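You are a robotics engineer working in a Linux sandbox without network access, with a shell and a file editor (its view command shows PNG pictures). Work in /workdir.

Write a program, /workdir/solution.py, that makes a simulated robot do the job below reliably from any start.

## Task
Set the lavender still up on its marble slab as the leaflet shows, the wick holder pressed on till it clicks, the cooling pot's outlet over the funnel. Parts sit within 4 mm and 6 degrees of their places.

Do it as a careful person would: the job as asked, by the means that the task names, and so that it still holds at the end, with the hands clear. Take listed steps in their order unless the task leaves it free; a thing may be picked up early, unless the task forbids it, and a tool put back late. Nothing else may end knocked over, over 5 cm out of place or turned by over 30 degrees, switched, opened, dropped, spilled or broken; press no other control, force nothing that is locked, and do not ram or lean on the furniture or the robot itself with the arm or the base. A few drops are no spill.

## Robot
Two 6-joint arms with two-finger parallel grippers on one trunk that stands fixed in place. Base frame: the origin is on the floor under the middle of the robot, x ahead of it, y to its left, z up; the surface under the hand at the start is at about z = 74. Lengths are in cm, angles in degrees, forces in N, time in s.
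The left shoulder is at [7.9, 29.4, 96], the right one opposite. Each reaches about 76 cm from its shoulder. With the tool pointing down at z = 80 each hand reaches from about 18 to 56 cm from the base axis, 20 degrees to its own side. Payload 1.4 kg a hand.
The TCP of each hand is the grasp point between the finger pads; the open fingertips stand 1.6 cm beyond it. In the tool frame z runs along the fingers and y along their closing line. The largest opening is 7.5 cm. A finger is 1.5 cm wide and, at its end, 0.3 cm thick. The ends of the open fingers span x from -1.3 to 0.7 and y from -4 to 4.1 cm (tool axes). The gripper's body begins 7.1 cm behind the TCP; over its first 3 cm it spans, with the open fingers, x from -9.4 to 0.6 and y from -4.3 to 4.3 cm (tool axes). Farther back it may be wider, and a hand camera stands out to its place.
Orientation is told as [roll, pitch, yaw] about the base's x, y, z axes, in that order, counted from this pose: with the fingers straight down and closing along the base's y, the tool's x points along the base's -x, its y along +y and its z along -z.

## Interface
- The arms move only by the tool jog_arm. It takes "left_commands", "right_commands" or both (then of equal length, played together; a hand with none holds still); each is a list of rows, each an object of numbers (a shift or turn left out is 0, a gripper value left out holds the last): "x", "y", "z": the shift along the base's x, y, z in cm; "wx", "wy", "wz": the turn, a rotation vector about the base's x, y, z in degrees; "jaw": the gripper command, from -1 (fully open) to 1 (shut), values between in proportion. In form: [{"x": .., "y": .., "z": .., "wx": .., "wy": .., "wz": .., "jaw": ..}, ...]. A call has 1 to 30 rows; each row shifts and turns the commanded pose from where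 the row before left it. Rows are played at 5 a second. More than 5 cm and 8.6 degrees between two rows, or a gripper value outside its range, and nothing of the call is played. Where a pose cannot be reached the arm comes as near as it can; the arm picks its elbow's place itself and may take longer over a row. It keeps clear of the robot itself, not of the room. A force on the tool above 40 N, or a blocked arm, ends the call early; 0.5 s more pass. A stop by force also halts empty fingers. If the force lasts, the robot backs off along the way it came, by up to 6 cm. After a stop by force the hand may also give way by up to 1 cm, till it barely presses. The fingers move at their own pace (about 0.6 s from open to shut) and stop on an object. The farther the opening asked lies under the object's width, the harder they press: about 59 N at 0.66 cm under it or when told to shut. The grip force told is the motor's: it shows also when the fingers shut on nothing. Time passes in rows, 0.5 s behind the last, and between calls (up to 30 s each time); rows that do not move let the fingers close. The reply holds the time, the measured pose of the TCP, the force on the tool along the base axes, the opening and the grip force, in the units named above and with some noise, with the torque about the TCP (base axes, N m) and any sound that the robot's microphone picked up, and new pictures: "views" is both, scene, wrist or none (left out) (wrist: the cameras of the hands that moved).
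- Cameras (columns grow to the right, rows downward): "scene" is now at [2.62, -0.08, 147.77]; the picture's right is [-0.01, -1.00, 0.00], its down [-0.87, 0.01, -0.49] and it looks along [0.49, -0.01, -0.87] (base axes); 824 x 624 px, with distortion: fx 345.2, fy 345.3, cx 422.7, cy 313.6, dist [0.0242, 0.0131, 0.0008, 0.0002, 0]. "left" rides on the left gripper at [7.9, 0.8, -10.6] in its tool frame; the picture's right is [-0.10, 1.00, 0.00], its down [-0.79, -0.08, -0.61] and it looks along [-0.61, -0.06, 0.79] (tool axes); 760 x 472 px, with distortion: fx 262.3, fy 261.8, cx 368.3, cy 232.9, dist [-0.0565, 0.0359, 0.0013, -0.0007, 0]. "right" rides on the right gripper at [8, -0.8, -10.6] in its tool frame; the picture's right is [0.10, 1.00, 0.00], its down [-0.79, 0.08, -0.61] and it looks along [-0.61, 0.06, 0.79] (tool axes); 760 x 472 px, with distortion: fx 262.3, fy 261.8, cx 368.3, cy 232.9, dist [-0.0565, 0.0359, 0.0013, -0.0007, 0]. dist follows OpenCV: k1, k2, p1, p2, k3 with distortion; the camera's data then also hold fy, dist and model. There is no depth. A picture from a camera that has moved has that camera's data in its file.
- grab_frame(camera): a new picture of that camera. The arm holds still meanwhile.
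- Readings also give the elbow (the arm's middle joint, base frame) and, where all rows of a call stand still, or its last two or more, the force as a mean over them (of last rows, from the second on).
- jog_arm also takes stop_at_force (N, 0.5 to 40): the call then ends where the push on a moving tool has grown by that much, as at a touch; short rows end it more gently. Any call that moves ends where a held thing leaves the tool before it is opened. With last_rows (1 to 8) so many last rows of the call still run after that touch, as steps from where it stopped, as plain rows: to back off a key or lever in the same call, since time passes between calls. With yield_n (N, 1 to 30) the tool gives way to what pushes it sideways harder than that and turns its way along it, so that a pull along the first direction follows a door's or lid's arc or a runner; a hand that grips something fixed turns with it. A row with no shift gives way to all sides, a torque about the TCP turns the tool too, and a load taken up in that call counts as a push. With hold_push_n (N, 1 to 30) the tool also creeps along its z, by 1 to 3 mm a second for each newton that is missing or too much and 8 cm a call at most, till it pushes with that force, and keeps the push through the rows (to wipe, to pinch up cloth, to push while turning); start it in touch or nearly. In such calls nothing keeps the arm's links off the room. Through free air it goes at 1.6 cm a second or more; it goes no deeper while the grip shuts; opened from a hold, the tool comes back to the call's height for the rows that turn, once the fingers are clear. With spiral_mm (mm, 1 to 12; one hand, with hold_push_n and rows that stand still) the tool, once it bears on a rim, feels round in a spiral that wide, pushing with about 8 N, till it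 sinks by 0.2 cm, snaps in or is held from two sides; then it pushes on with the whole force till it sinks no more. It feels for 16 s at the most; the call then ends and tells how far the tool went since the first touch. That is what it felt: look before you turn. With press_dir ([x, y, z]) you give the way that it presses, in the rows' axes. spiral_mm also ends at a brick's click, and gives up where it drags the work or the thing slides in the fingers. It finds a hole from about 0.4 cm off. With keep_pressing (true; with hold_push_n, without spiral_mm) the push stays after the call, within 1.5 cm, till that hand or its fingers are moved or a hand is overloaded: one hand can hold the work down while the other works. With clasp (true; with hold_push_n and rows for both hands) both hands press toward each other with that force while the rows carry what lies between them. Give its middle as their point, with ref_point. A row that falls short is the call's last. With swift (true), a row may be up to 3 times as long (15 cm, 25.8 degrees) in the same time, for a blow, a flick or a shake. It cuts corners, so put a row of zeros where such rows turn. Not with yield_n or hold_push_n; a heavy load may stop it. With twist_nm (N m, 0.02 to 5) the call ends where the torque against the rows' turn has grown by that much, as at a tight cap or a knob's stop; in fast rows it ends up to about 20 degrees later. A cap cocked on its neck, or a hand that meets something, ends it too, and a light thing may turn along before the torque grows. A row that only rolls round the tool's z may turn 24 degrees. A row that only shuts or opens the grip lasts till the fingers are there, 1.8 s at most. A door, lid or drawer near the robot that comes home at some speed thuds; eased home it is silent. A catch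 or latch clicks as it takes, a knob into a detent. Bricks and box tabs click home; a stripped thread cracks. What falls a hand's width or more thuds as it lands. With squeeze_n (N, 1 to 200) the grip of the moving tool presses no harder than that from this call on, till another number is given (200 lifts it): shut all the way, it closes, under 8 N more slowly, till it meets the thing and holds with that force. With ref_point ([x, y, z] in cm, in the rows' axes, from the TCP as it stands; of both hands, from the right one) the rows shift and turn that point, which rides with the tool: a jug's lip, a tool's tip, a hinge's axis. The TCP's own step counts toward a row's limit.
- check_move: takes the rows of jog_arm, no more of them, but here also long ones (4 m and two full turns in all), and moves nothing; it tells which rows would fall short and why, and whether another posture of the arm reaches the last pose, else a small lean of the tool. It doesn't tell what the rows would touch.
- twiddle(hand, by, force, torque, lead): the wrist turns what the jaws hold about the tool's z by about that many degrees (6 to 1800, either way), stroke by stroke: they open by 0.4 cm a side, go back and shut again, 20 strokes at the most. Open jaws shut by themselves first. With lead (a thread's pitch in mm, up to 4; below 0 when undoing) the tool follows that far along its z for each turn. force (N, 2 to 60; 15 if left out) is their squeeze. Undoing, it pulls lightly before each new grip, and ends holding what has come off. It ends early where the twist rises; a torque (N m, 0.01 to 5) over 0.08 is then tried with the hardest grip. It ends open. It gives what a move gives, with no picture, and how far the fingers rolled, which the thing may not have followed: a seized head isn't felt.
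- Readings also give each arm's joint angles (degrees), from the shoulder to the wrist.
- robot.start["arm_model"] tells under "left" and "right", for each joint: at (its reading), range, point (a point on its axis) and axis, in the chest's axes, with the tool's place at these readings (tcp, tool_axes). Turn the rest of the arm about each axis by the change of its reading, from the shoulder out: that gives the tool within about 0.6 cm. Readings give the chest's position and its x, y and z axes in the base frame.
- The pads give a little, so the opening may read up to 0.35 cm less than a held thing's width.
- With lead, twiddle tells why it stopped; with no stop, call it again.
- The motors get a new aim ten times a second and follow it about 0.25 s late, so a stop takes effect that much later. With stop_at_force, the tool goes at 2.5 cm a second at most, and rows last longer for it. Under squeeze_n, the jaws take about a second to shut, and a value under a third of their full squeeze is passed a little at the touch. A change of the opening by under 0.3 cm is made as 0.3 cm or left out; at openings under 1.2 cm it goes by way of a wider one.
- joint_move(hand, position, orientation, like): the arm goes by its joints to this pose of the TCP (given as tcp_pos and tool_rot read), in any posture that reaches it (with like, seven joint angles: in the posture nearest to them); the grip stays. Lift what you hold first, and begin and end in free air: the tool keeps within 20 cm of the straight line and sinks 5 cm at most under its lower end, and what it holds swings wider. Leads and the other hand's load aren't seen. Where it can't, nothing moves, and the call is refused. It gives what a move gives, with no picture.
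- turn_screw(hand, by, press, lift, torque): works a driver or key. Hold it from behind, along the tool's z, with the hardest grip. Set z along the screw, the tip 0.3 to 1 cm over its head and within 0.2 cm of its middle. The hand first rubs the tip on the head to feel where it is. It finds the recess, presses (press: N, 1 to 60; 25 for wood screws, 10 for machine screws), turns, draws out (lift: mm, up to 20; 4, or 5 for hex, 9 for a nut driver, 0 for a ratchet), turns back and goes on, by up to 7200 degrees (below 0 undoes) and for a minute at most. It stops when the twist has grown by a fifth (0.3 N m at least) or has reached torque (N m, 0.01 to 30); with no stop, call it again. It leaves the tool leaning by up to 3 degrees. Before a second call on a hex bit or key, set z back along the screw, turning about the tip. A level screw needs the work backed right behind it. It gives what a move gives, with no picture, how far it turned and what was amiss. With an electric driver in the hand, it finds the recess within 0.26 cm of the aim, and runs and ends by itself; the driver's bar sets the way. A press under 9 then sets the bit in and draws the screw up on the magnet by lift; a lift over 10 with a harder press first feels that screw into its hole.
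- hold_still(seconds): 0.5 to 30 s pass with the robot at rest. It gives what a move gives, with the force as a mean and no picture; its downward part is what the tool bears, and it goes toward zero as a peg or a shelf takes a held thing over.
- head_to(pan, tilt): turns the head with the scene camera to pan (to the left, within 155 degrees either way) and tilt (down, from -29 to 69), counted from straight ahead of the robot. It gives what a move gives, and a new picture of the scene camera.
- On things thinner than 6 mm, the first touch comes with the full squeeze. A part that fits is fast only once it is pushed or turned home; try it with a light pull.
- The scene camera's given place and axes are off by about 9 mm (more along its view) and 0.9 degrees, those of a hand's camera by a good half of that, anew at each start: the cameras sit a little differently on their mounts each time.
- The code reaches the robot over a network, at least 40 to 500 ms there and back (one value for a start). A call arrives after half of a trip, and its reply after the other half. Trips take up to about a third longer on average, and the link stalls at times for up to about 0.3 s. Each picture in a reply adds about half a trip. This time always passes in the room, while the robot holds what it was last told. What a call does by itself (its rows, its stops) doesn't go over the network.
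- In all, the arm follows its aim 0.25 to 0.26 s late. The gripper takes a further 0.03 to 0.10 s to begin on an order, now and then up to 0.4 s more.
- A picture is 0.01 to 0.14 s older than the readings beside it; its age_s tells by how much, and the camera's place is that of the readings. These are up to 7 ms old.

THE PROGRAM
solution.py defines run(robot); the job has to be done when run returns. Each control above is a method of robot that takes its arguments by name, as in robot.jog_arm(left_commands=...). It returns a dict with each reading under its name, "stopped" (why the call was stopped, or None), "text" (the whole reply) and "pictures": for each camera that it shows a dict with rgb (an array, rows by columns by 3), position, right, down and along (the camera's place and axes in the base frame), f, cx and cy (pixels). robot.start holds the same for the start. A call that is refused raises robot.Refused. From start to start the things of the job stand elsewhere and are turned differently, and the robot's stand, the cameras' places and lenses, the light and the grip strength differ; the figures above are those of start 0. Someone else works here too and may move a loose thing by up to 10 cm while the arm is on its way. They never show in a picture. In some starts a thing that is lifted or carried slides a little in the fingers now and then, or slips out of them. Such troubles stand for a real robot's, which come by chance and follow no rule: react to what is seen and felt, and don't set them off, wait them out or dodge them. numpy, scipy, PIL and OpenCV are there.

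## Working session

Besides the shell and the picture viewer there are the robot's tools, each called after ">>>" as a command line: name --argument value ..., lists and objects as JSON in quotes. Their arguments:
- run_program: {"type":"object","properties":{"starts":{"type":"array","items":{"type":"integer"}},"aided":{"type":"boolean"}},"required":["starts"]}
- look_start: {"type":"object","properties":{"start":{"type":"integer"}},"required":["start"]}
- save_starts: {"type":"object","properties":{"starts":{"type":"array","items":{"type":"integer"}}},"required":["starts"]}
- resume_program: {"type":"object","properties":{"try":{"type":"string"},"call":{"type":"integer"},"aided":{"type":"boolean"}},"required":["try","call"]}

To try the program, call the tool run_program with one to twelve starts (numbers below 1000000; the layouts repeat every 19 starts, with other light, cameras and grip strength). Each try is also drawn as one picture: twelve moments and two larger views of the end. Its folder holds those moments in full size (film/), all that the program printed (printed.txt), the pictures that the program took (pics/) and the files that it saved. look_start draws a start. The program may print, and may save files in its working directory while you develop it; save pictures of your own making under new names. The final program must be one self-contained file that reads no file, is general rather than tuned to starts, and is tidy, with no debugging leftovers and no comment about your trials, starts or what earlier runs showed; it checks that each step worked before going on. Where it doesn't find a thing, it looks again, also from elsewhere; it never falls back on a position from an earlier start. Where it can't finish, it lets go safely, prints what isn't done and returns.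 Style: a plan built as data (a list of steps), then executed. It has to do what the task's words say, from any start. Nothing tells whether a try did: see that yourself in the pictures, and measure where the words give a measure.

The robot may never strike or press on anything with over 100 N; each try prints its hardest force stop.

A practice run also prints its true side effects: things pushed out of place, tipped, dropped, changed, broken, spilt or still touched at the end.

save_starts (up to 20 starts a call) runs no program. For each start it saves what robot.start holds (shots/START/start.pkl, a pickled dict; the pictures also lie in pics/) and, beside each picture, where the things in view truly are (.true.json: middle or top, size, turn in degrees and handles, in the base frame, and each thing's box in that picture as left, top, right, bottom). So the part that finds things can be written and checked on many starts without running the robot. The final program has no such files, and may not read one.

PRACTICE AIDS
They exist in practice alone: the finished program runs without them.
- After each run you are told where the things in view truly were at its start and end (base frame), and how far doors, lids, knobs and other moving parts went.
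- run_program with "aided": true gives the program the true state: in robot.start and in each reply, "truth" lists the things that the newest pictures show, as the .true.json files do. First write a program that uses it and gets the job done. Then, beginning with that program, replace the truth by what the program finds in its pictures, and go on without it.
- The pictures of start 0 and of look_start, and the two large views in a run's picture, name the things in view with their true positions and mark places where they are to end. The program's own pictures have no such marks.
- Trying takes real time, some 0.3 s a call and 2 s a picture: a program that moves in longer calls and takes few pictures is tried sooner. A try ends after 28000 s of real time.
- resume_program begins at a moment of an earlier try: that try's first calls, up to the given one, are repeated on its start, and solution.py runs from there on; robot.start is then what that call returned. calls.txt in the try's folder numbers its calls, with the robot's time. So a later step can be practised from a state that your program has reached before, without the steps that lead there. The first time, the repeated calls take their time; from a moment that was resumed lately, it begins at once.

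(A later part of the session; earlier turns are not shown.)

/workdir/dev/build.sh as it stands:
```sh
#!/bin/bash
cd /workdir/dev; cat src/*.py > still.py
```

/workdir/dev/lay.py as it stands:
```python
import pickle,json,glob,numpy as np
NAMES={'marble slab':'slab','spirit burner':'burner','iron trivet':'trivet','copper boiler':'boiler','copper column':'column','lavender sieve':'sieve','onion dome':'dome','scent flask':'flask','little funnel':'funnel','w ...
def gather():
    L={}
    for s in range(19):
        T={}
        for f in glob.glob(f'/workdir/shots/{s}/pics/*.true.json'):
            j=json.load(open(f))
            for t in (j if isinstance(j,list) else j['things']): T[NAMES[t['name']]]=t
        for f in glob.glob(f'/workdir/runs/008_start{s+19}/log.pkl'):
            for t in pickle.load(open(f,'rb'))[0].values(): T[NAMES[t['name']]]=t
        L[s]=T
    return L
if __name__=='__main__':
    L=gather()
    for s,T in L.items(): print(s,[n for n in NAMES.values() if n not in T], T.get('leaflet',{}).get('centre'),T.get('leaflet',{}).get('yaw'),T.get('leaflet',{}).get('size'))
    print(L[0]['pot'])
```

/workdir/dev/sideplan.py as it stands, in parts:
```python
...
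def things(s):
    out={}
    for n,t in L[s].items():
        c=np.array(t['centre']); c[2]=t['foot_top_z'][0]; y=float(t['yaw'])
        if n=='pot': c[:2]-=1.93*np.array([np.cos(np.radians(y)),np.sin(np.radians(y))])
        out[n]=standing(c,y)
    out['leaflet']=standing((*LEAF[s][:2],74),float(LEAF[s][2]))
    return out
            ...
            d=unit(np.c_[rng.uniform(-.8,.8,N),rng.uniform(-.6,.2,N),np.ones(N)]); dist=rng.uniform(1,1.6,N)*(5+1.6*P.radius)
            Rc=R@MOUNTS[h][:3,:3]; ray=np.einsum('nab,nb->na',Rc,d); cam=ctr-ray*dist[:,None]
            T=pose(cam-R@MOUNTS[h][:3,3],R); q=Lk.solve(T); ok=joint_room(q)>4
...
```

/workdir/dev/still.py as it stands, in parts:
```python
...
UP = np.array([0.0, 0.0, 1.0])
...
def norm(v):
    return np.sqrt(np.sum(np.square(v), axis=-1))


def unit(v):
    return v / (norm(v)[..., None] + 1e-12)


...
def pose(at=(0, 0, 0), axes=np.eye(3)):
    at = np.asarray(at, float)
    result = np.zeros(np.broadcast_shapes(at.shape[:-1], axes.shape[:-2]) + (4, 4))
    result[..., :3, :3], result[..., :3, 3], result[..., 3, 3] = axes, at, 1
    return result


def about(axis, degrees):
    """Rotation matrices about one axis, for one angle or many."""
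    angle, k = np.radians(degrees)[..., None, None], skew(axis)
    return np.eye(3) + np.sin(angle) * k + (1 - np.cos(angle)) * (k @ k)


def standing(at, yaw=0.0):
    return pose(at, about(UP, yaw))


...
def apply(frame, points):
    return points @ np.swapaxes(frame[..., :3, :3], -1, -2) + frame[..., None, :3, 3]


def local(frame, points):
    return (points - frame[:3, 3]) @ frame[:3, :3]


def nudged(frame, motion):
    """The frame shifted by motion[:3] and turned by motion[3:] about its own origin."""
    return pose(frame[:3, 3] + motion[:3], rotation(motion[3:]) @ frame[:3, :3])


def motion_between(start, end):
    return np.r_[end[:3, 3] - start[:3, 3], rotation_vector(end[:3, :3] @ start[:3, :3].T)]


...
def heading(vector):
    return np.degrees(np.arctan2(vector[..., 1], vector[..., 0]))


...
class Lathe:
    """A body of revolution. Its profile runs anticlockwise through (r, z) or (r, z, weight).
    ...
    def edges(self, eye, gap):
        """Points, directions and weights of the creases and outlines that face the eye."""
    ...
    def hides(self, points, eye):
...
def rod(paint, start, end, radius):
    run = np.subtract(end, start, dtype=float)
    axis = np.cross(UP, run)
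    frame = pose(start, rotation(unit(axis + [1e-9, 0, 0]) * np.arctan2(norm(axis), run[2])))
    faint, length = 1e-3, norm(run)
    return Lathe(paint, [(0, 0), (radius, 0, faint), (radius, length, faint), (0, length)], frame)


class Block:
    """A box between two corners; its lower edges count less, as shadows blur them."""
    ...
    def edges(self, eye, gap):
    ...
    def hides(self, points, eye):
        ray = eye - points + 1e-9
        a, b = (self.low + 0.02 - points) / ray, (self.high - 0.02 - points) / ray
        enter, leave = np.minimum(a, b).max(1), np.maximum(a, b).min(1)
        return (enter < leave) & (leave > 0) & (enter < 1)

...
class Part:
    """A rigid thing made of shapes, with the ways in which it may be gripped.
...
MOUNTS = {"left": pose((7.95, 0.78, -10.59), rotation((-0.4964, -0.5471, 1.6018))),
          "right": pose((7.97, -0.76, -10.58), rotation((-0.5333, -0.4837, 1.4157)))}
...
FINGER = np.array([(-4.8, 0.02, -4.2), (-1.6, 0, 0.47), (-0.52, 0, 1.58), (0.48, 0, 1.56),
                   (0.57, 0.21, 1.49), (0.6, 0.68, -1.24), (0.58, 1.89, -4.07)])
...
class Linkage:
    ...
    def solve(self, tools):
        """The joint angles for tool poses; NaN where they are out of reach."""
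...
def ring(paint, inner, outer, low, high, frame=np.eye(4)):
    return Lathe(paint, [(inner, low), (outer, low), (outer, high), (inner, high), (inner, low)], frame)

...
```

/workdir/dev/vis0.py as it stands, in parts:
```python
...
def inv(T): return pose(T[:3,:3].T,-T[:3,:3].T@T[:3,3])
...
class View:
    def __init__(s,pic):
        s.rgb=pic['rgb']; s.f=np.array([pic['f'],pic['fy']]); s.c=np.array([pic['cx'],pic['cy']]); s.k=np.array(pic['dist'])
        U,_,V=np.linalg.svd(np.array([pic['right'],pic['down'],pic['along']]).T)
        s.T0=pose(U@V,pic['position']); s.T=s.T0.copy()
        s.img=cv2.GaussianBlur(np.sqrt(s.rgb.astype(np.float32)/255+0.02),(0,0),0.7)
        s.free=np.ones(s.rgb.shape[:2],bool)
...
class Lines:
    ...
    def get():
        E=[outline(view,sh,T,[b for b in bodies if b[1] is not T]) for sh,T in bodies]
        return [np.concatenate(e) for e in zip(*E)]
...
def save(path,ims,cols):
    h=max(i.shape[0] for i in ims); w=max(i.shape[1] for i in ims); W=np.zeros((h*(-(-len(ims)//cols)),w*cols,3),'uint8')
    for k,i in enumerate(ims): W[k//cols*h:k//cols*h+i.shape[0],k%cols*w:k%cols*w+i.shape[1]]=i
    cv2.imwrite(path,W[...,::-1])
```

View /workdir/pics/a.png

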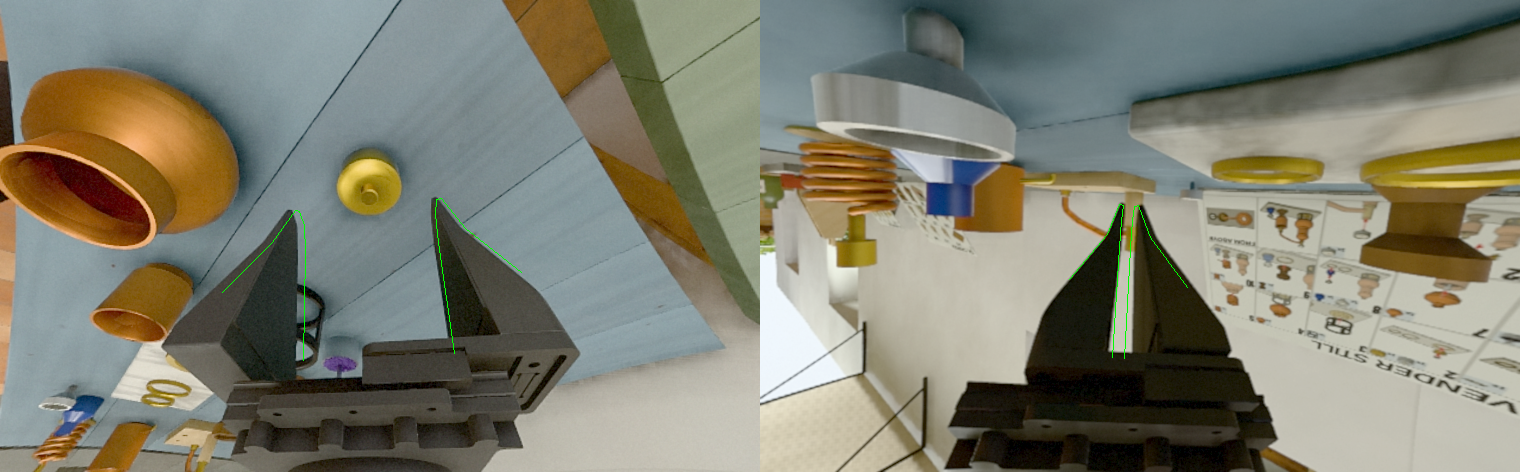

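```bash
cd /workdir/dev; export OMP_NUM_THREADS=1 OPENBLAS_NUM_THREADS=1; cat > src/40_sight.py <<'E'

# ----------------------------------------------------------------------------------- pictures

DIRECTIONS = 8
CLEAR_EDGE = 0.035


class View:
    """One picture, with its lens and the pose of its camera (x right, y down, z along)."""

    def __init__(self, picture):
        self.rgb, self.dist = picture["rgb"], np.array(picture["dist"], float)
        self.focal = np.array([picture["f"], picture["fy"]])
        self.centre = np.array([picture["cx"], picture["cy"]])
        axes = np.array([picture["right"], picture["down"], picture["along"]]).T
        self.eye = pose(picture["position"], Rotation.from_matrix(axes).as_matrix())
        self.tones = cv2.GaussianBlur(np.sqrt(self.rgb.astype(np.float32) / 255 + 0.02), (0, 0), 0.7)
        self.free = np.pad(np.ones(np.subtract(self.rgb.shape[:2], 6), np.uint8), 3)
        self.ridges = None

    def pixels(self, points):
        seen = local(self.eye, points)
        x, y = np.moveaxis(seen[..., :2] / np.maximum(seen[..., 2:], 0.5), -1, 0)
        k1, k2, p1, p2, _ = self.dist
        r = np.minimum(x * x + y * y, 6)
        gain = 1 + k1 * r + k2 * r * r + 2 * p1 * y + 2 * p2 * x
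        return np.stack([x * gain + p2 * r, y * gain + p1 * r], -1) * self.focal + self.centre

    def rays(self, pixels):
        plane = (np.reshape(pixels, (-1, 1, 2)) - self.centre) / self.focal
        plane = cv2.undistortPointsIter(plane, np.eye(3), self.dist, None, None, (3, 30, 1e-8))[:, 0]
        return unit(np.c_[plane, np.ones(len(plane))]) @ self.eye[:3, :3].T

    def meeting(self, pixels, height):
        """Where the rays through pixels meet a level plane."""
        rays = self.rays(pixels)
        return self.eye[:3, 3] + rays * ((height - self.eye[2, 3]) / np.minimum(rays[:, 2], -1e-3))[:, None]

    def sample(self, image, pixels):
        grid = pixels.reshape(len(pixels), -1, 2).astype(np.float32)
        values = cv2.remap(image, grid, None, cv2.INTER_LINEAR)
        return values.reshape(pixels.shape[:-1] + image.shape[2:])

    def shows(self, points):
        inside = self.sample(self.free, self.pixels(points)) > 0
        return inside & (local(self.eye, points)[:, 2] > 3)

    def mask_fingers(self, tool, opening):
        outline = np.vstack([FINGER, (0.6, 3.4, -6.3), (0.6, 3.4, -8), (-4.8, 0, -8)]) + [0, opening / 2, 0]
        covered = np.zeros_like(self.free)
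        for side in (1, -1):
            cv2.fillPoly(covered, [np.round(self.pixels(apply(tool, outline * [1, side, 1]))).astype(np.int32)], 1)
        covered[335:] = 1
        self.free[cv2.dilate(covered, np.ones((9, 9), np.uint8)) > 0] = 0

    def peaks(self, pixels, normals, reach):
        """Offsets and strengths of the edges that cross the lines along the normals."""
        steps = np.arange(-2 * reach - 3, 2 * reach + 4) / 2
        lines = pixels[:, None] + steps[:, None] * normals[:, None]
        beside = 1.2 * normals[:, None, ::-1] * [1, -1]
        tones = sum(self.sample(self.tones, lines + k * beside) for k in (-1, 0, 1)) / 3
        slope = norm(tones[:, 2:] - tones[:, :-2])
        left, middle, right = slope[:, :-2], slope[:, 1:-1], slope[:, 2:]
        peak = (middle > left) & (middle >= right) & (self.sample(self.free, lines[:, 2:-2]) > 0)
        return steps[2:-2] + peak * (left - right) / np.minimum(left - 2 * middle + right, -1e-9) / 4, middle * peak

    def overlap(self, pixels, normals, weights, reach):
        """How well an outline lies on the picture's edges, for every shift up to reach."""
        if self.ridges is None:
            dx, dy = (cv2.Sobel(self.tones, -1, *order, scale=0.25) for order in ((1, 0), (0, 1)))
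            xx, xy, yy = (cv2.transform(a * b, np.ones((1, 3))) for a, b in ((dx, dx), (dx, dy), (dy, dy)))
            self.ridges = []
            for angle in np.arange(DIRECTIONS) * np.pi / DIRECTIONS:
                cos, sin = float(np.cos(angle)), float(np.sin(angle))
                across = np.maximum(cos * cos * xx + 2 * cos * sin * xy + sin * sin * yy, 0)
                ridge = np.minimum(np.sqrt(across) * (across / (xx + yy + 1e-6)) ** 2 / 0.09, 1) * self.free
                self.ridges.append(cv2.GaussianBlur(ridge, (0, 0), 1.1) - 0.7 * cv2.blur(ridge, (13, 13)))
        score = np.zeros((2 * reach + 1, 2 * reach + 1), np.float32)
        bins = np.round(heading(normals) / 180 * DIRECTIONS).astype(int) % DIRECTIONS
        for k in np.unique(bins):
            padded = np.pad(self.ridges[k], reach)
            for (u, v), weight in zip(np.round(pixels[bins == k]).astype(int), weights[bins == k]):
                score += weight * padded[v:v + len(score), u:u + len(score)]
        return score / weights.sum()


class Outline:
    """The edges of a part that a view ought to show."""

    def __init__(self, view, part, frame, others=()):
        eye = local(frame, view.eye[:3, 3])
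        rows = part.edges(eye, np.clip(4 * norm(eye - part.middle) / view.focal[0], part.radius / 25, 0.8))
        points = apply(frame, rows[:, :3])
        keep = view.shows(points)
        for other, place in others:
            sight = unit(view.eye[:3, 3] - points)
            near = keep & (norm(np.cross(apply(place, other.middle) - points, sight)) < other.radius)
            if near.any():
                keep[near] = ~other.hides(local(place, points[near]), local(place, view.eye[:3, 3]))
        self.view, self.rows, self.weights = view, rows[keep], rows[keep, 6]
        self.share = self.weights.sum() / (rows[:, 6].sum() + 1e-9)

    def drawn(self, frame):
        """Pixels, their normals, and how far the body's motions move them along these."""
        points = apply(frame, self.rows[:, :3])
        pixels = self.view.pixels(points)
        slopes = (self.view.pixels(points[:, None] + 1e-3 * np.eye(3)) - pixels[:, None]) * 1e3
        along = unit(np.einsum("na,nab->nb", self.rows[:, 3:6] @ frame[:3, :3].T, slopes))
        normals = along[:, ::-1] * [1, -1]
        pull = np.einsum("nab,nb->na", slopes, normals)
        return pixels, normals, np.c_[pull, np.cross(points - frame[:3, 3], pull)]


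def nearest_edges(offsets, strengths, expected, width):
    merit = np.minimum(strengths, 2 * CLEAR_EDGE) * np.exp(-0.5 * ((offsets - expected[:, None]) / width) ** 2)
    best = np.arange(len(merit)), merit.argmax(1)
    return offsets[best], np.minimum(strengths[best] / CLEAR_EDGE, 1) ** 2


def settle(outline, frame, expected, stiffness, widths):
    """Pulls an outline onto the edges near it, against springs toward the expected pose."""
    for width in widths:
        pixels, normals, jacobian = outline.drawn(frame)
        offsets, strengths = outline.view.peaks(pixels, normals, int(2 * width + 2))
        step, strain = np.zeros(6), motion_between(expected, frame)
        for _ in range(4):
            found, clear = nearest_edges(offsets, strengths, jacobian @ step, width)
            trust = outline.weights * clear / (1 + ((found - jacobian @ step) / (0.6 * width)) ** 2) ** 2
            information = (jacobian.T * trust) @ jacobian / width ** 2
            pull = (jacobian.T * trust) @ found / width ** 2
            step = np.linalg.solve(information + stiffness, pull - stiffness @ strain)
        frame = nudged(frame, step)
    return frame, information, trust.sum() / outline.weights.sum()

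E
cat > kit0.txt <<'E'
slab: [Block("white", (-a15.5, -a6.8, 0), (a15.5, a6.8, z1.4)), ring("brass", r2.35, r3.67, z1.4, z2.0, pose((-a9.3, 0, 0))), ring("brass", r2.93, r3.24, z1.4, z2.01, pose((a4.2, 0, 0))), ring("brass", r2.23, r2.53, z1.4, z2.02, pose((a11.45, 0, 0)))]
burner: [Lathe("brass", [(0, 0), (r2.2, 0, 0.5), (r2.2, z1.9), (r1.6, z2.3), (r0.5, z2.55, 0.5), (r0.5, z3.1, 0.5), (r0.42, z3.2, 0.5), (0, z3.2)])]
wick holder: [Lathe("steel", [(0, 0), (r1.05, 0, 0.3), (r1.05, z1.3), (r0.33, z1.3, 0.3), (r0.33, z1.9), (0, z1.9)])]
trivet: [ring("black", r3.8, r4.25, 0, z0.9), ring("black", r3.81, r4.25, z4.9, z5.8)] + [Block("black", (r3.75, -a0.75, z0.9), (r4.05, a0.75, z4.9), standing((0, 0, 0), 45.0 + 90 * k)) for k in range(4)]
boiler: [Lathe("copper", [(0, 0), (r3.65, 0, 0.5), (r3.65, z0.7, 0), (r4.2, z0.7, 0), (r5.0, z2.2), (r5.0, z3.3), (r4.3, z4.8), (r2.95, z5.8, 0.7), (r2.95, z7.4), (r2.7, z7.4, 1), (r2.55, z7.1, 0), (r2.55, 0.7, 0), (0, 0.7)])]
column: [Lathe("copper", [(1.6, 0, 0), (r2.45, 0, 0.5), (r2.45, z0.9, 0), (r2.9, z0.9), (r2.9, z5.7), (r2.7, z5.7, 1), (r2.55, z5.4, 0), (r2.55, 1.3, 0), (1.6, 1.3, 0), (1.6, 0, 0)])]
sieve: [Lathe("steel", [(0, 0), (r2.4, 0, 0.5), (r2.4, z2.6), (r0.3, z2.6, 0), (r0.3, z4.7, 0), (r0.6, z4.7), (r0.6, z6.0), (0, z6.0)])]
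dome: [Lathe("copper", [(0, 0), (r2.45, 0, 0.5), (r2.45, z0.8, 0), (r2.9, z0.8, 0), (r3.45, z2.0), (r3.45, z2.8), (r2.6, z4.0), (r1.05, z5.1, 0.7), (r1.05, z6.6), (r0.85, z6.6, 1), (r0.7, z6.3, 0), (r0.7, 5.0, 0), (0, 5.0)])]
flask: [Lathe("blue", [(0, 0), (r2.1, 0, 0.5), (r2.1, z2.5, 0.7), (r0.9, z3.5, 0.5), (r0.9, z5.0), (r0.72, z5.0, 1), (r0.62, z4.8, 0), (r0.62, 3.0, 0), (0, 3.0)])]
funnel: [Lathe("white", [(0, 0), (r0.5, 0, 0.5), (r0.5, z1.0, 0.3), (r1.8, z2.0, 1), (r1.8, z2.9), (r1.5, z2.9), (r1.5, 2.1, 0), (0.3, 1.2, 0), (0, 1.2)])]
pedestal: [Lathe("walnut", [(0, 0), (r2.8, 0, 0.5), (r2.8, z1.0, 1), (r1.5, z2.2, 0.3), (r1.5, z4.4, 0), (r2.8, z5.4, 1), (r2.8, z7.0), (r2.2, z7.0, 1), (r2.0, z6.75, 0), (r2.0, z6.3, 0.3), (0, z6.3)])]
pot: [Lathe("copper", [(0, 0), (r1.9, 0, 0.3), (r1.9, z0.7, 0), (r3.4, z0.7), (r3.4, z7.1, 0), (r3.55, z7.2, 0.3), (r3.55, z7.5), (r3.25, z7.5, 1), (r3.1, z7.2, 0), (r3.1, 1.0, 0), (0, 1.0)]), rod("brass", (3.3, 0, z2.0), (a7.1, 0, z1.8), r0.3), rod("brass", (a7.1, 0, z1.8), (a7.11, 0, z1.2), r0.3)]
coil: [Lathe("brass", [(0, 0), (r3.0, 0, 0.5), (r3.0, z0.5), (0, z0.5)]), Lathe("brass", [(0, z8.3), (r1.05, z8.3), (r1.05, z10.5), (r0.85, z10.5, 1), (r0.7, z10.2, 0), (r0.7, 9.0, 0), (0, 9.0)]), rod("copper", (0, 0, 6.2), (0, 0, z8.3), r0.45)]
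thermometer: [Lathe("steel", [(0, 0), (r0.35, 0, 0.3), (r0.35, z1.0, 0), (r1.5, z1.0), (r1.5, z2.3), (r1.38, z2.3, 0.5), (0, z2.3)])]
E
cat > kitfit.py <<'E'
import re,sys,pickle,numpy as np,cv2
import still as S
from still import *
from lay import NAMES
from vis0 import save
np.set_printoptions(precision=2,suppress=True,linewidth=170)
TOK=re.compile(r'\b([rza])(\d+\.\d+)')
class Spec:
    def __init__(s,name,text):
        s.name=name; s.text=text; s.keys=list(dict.fromkeys(m.group(0) for m in TOK.finditer(text))); s.x0=np.array([float(k[1:]) for k in s.keys]); s.x=s.x0.copy()
        s.code=compile(TOK.sub(lambda m:f'X[{s.keys.index(m.group(0))}]',text),'k','eval'); s.update()
    def shapes(s,x): return eval(s.code,dict(vars(S),X=x))
    def update(s): s.part=Part(s.shapes(s.x)); s.pert=[s.shapes(s.x+1e-6*e) for e in np.eye(len(s.x))]
    def out(s): return s.name+': '+TOK.sub(lambda m:m.group(1)+'%.3f'%s.x[s.keys.index(m.group(0))],s.text)
def load(path): return {l.split(':')[0]:Spec(l.split(':')[0],l.split(':',1)[1].strip()) for l in open(path) if l.strip()}
def truth_frame(n,t):
    c=np.array(t['centre']); yaw=t['yaw']; z=t['foot_top_z'][0]
    if n=='pot': c=c-1.93*about(UP,yaw)[:,0]
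    return standing((c[0],c[1],z if n=='pipe' else 74.0),yaw)
def raw(shapes,eye,gap):
    return np.vstack([apply(s.frame,s.edges(local(s.frame,eye),gap)[:,:3]) for s in shapes])
def overlay(v,part,F,others=(),n=420,dots=True):
    c=apply(F,part.middle)[0]; half=part.radius*.85+.4
    C=v.eye[:3,3]; z=unit(c-C); x=unit(np.cross(z,UP)); y=np.cross(z,x); g=np.linspace(-half,half,n); P=c+g[None,:,None]*x+g[:,None,None]*y
    im=cv2.remap(v.rgb,*v.pixels(P).astype(np.float32).transpose(2,0,1),cv2.INTER_CUBIC); im=(255*np.clip(im/max(np.percentile(im,98),100),0,1)**.7).astype('uint8')
    if dots:
        o=Outline(v,part,F,others); X=apply(F,o.rows[:,:3])-C; X=X*(norm(c-C)/(X@z))[:,None]
        for a,b in zip(X@x,X@y): cv2.circle(im,(int((a+half)/2/half*(n-1)*16),int((b+half)/2/half*(n-1)*16)),18,(0,255,0),-1,cv2.LINE_AA,4)
    return im
def views():
    V=[]
    for tagw,f in ((0.6,'v9.pkl'),(7.5,'v5.pkl')):
        for s,h,pic,Tc,T,tag in pickle.load(open(f,'rb')): V.append((s,h,pic,Tc,{NAMES[k]:truth_frame(NAMES[k],t) for k,t in T.items()},NAMES.get(tag,tag),tagw))
    return V
def make(e,eye=None):
    v=View(e[2]); v.eye=e[3] if eye is None else eye; v.mask_fingers(v.eye@np.linalg.inv(MOUNTS[e[1]]),e[6]); v.free=cv2.erode(v.free,np.ones((5,5),np.uint8)); return v
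E
./build.sh; cat > t.py <<'E'
from kitfit import *
import time
K=load('kit0.txt'); V=views(); EY={}
ims=[]
for i,e in enumerate(V):
    if e[6]>1 or e[5] not in K: continue
    v=make(e); part=K[e[5]].part; F=e[4][e[5]]; t0=time.time()
    o=Outline(v,part,F); px,nr,J=o.drawn(F); best=None
    d=norm(F[:3,3]-v.eye[:3,3]); 
    for sc in (-.12,-.06,0,.06,.12):
        F1=nudged(F,np.r_[sc*(apply(F,part.middle)[0]-v.eye[:3,3]),0,0,0]); o=Outline(v,part,F1); px,nr,J=o.drawn(F1)
        sco=v.overlap(px,nr,o.weights,60); b=np.array(np.unravel_index(sco.argmax(),sco.shape))[::-1]-60
        c=apply(F1,part.middle); F2=nudged(F1,np.r_[(v.rays(v.pixels(c)+b)[0]*norm(c[0]-v.eye[:3,3])+v.eye[:3,3]-c[0]),0,0,0])
        st=np.diag(1/np.array([1,1,1,.02,.02,.03])**2)
        for ws in ((4,3),(2,1.5,1)):
            o=Outline(v,part,F2); F2,H,q=settle(o,F2,F,st,ws)
        if best is None or q>best[0]: best=q,F2
    EY[i]=F@np.linalg.inv(best[1])@v.eye
    print(i,e[5],round(best[0],2),motion_between(F,best[1])[:3],end=' | ')
pickle.dump(EY,open('ey.pkl','wb'))
E
time python t.py
```

```text
Traceback (most recent call last):
  File "/workdir/dev/t.py", line 3, in <module>
    K=load('kit0.txt'); V=views(); EY={}
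                          ~~~~~^^
  File "/workdir/dev/kitfit.py", line 33, in views
    for s,h,pic,Tc,T,tag in pickle.load(open(f,'rb')): V.append((s,h,pic,Tc,{NAMES[k]:truth_frame(NAMES[k],t) for k,t in T.items()},NAMES.get(tag,tag),tagw))
                                                                             ~~~~~^^^
KeyError: 'pressing board'

real	0m0.976s
user	0m0.808s
sys	0m0.139s
```

```bash
cd /workdir/dev; export OMP_NUM_THREADS=1 OPENBLAS_NUM_THREADS=1; sed -i 's/for k,t in T.items()},NAMES.get/for k,t in T.items() if k in NAMES},NAMES.get/' kitfit.py; time python t.py
```

```text
0 burner 0.61 [-0.74  0.48  0.15] | 1 trivet 0.46 [-0.52  0.11 -0.2 ] | 2 sieve 0.58 [-0.44  0.21 -0.15] | 3 dome 0.5 [-0.12 -0.07 -0.14] | 4 sieve 0.47 [-0.44  0.45  0.25] | 5 burner 0.55 [-0.91  0.66  0.23] | 6 trivet 0.33 [-0.39  0.04 -0.07] | 7 column 0.39 [-0.03  0.2   0.  ] | 8 column 0.41 [-0.01  0.03 -0.07] | 9 trivet 0.33 [-0.19  0.18 -0.12] | 10 wick holder 0.67 [-0.23 -0.26 -0.12] | 11 wick holder 0.66 [-0.28 -0.24 -0.15] | 12 dome 0.36 [-0.39  0.75 -0.14] | 13 sieve 0.4 [-0.33  0.35 -0.1 ] | 14 dome 0.31 [-0.12 -0.1  -0.03] | 15 column 0.22 [-0.51 -0.19 -0.42] | 16 boiler 0.38 [-0.88  0.47 -0.44] | 17 boiler 0.36 [-0.88  0.15 -0.34] | 18 burner 0.46 [-0.89  0.55 -0.04] | 19 boiler 0.33 [-1.21  1.44 -0.58] | 20 wick holder 0.67 [-0.38 -0.45  0.  ] | 21 coil 0.36 [-0.54 -0.82  0.12] | 22 flask 0.34 [-0.33 -0.42 -0.04] | 24 pot 0.39 [-0.35 -0.46  0.2 ] | 25 pot 0.49 [-0.7  -0.28  0.1 ] | 26 funnel 0.32 [ 0.15 -0.3  -0.26] | 27 coil 0.26 [-1.55 -1.61  0.37] | 28 coil 0.34 [-1.47 -1.61 -0.53] | 29 flask 0.52 [-0.36 -0.38 -0.26] | 30 funnel 0.54 [-0.06  0.13  0.07] | 31 pedestal 0.37 [ 0.2  -0.31 -0.11] | 32 pedestal 0.35 [ 0.46 -0.59 -0.25] | 33 thermometer 0.3 [-0.15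 -0.89 -0.41] | 35 pot 0.38 [-0.73 -0.65  0.39] | 36 thermometer 0.5 [-0.68 -0.68 -0.25] | 37 thermometer 0.47 [-0.64 -1.04 -0.21] | 38 pedestal 0.45 [-0.64 -0.34 -0.42] | 39 flask 0.45 [-0.57 -0.28 -0.04] | 40 funnel 0.38 [-0.4   0.03  0.13] | 42 sieve 0.53 [-1.42  1.23 -0.04] | 43 dome 0.34 [-0.76  0.84 -0.43] | 44 boiler 0.34 [ 0.05  0.93 -0.01] | 45 boiler 0.35 [ 0.71  1.92 -1.77] | 46 trivet 0.36 [0.8  0.43 0.02] | 47 column 0.42 [0.16 0.8  0.01] | 48 trivet 0.41 [ 0.11 -0.68 -0.02] | 49 wick holder 0.62 [-0.04  1.3  -0.29] | 50 sieve 0.31 [-0.78  1.97  0.03] | 51 column 0.39 [ 0.24  1.3  -0.37] | 52 dome 0.33 [-0.25  1.22 -0.3 ] | 53 wick holder 0.6 [-0.45  1.03 -0.68] | 54 burner 0.43 [ 0.24  0.61 -0.  ] | 55 burner 0.6 [0.05 0.63 0.13] | 56 coil 0.29 [-0.31  0.63 -0.01] | 57 funnel 0.42 [0.34 0.47 0.11] | 58 funnel 0.48 [0.02 0.24 0.31] | 60 thermometer 0.42 [0.09 0.26 0.15] | 61 thermometer 0.45 [0.   0.07 0.12] | 62 pot 0.42 [-0.27  0.08 -0.13] | 64 pedestal 0.37 [-0.27 -0.12  0.51] | 65 flask 0.36 [0.05 0.11 0.4 ] | 66 flask 0.33 [0.19 0.32 0.3 ] | 67 pot 0.51 [-0.24  0.55  0.01] | 68 pedestal 0.38 [-0.12 -0.27 -0.02] | 69 coil 0.43 [-0.18 -0.31 -0.16] | 
real	0m18.141s
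user	0m16.991s
sys	0m1.124s
```

```bash
cd /workdir/dev; export OMP_NUM_THREADS=1 OPENBLAS_NUM_THREADS=1; cat > ov.py <<'E'
from kitfit import *
K=load(sys.argv[1]); V=views(); EY=pickle.load(open('ey.pkl','rb')); ims=[]; cnt=int(sys.argv[2])
for n in sys.argv[3:]:
    I=sorted([i for i in EY if V[i][5]==n and V[i][6]<1],key=lambda i:unit(EY[i][:3,3]-apply(V[i][4][n],K[n].part.middle)[0])[2])
    for i in [I[k] for k in np.linspace(0,len(I)-1,cnt).round().astype(int)]:
        ims.append(overlay(make(V[i],EY[i]),K[n].part,V[i][4][n],n=440))
save('../pics/a.png',ims,4)
E
python ov.py kit0.txt 4 sieve dome flask funnel
```

```text
(no output)
```

View /workdir/pics/a.png

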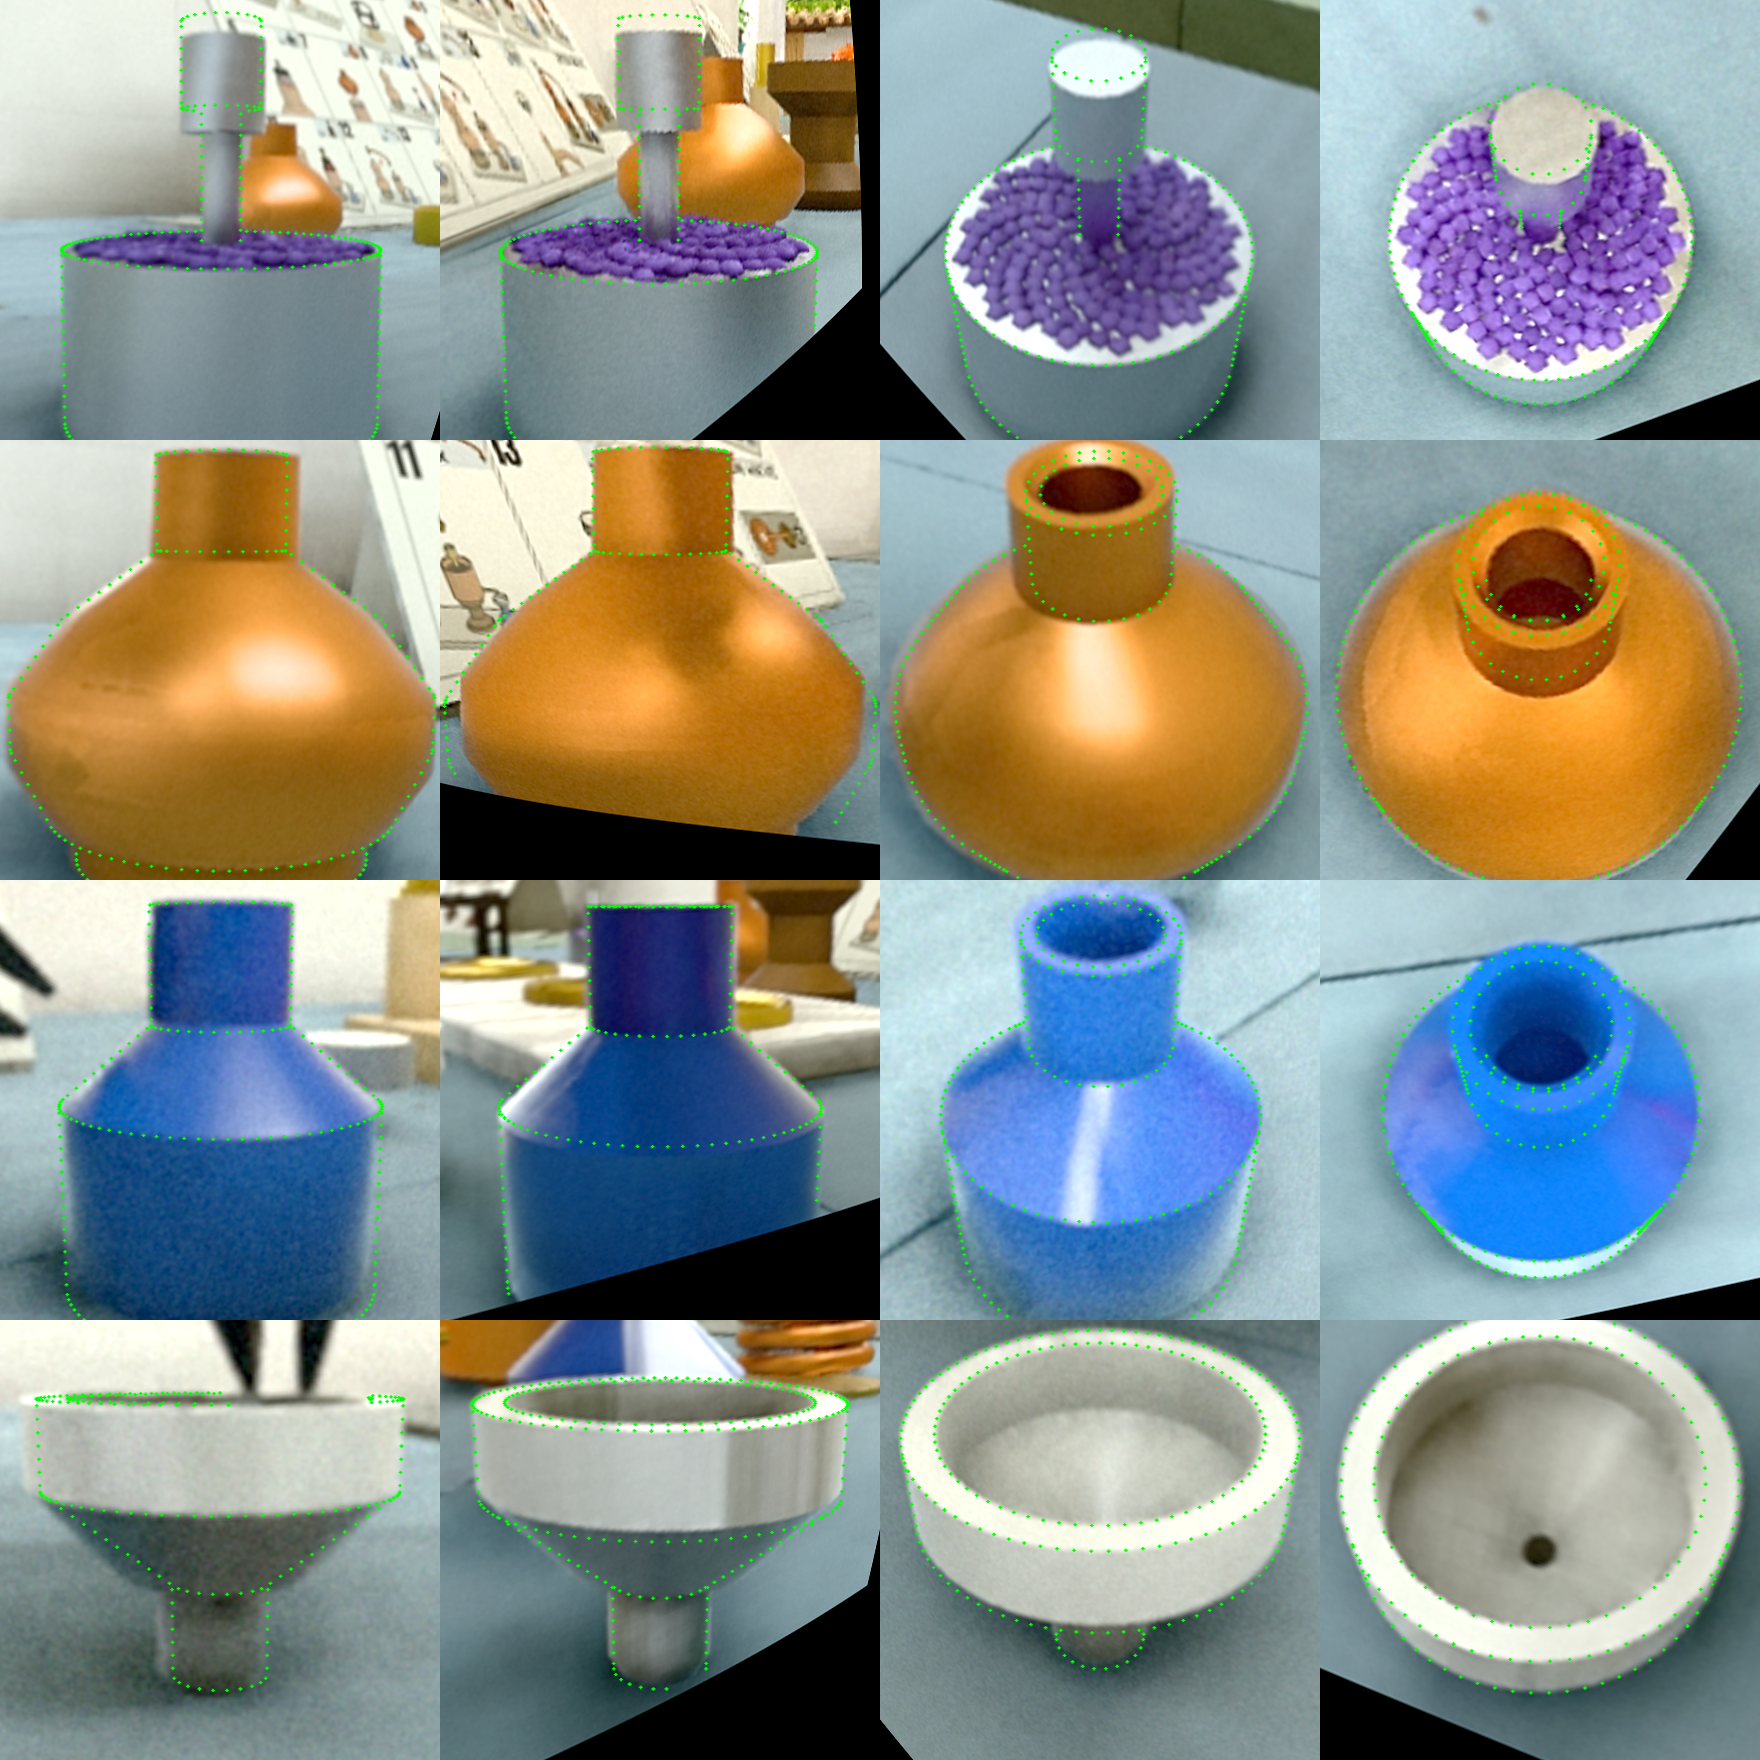

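```bash
cd /workdir/dev; export OMP_NUM_THREADS=1 OPENBLAS_NUM_THREADS=1; sed -i 's/half=part.radius\*.85+.4/half=part.radius*.95+.5/' kitfit.py; python ov.py kit0.txt 4 pedestal pot coil thermometer
```

```text
(no output)
```

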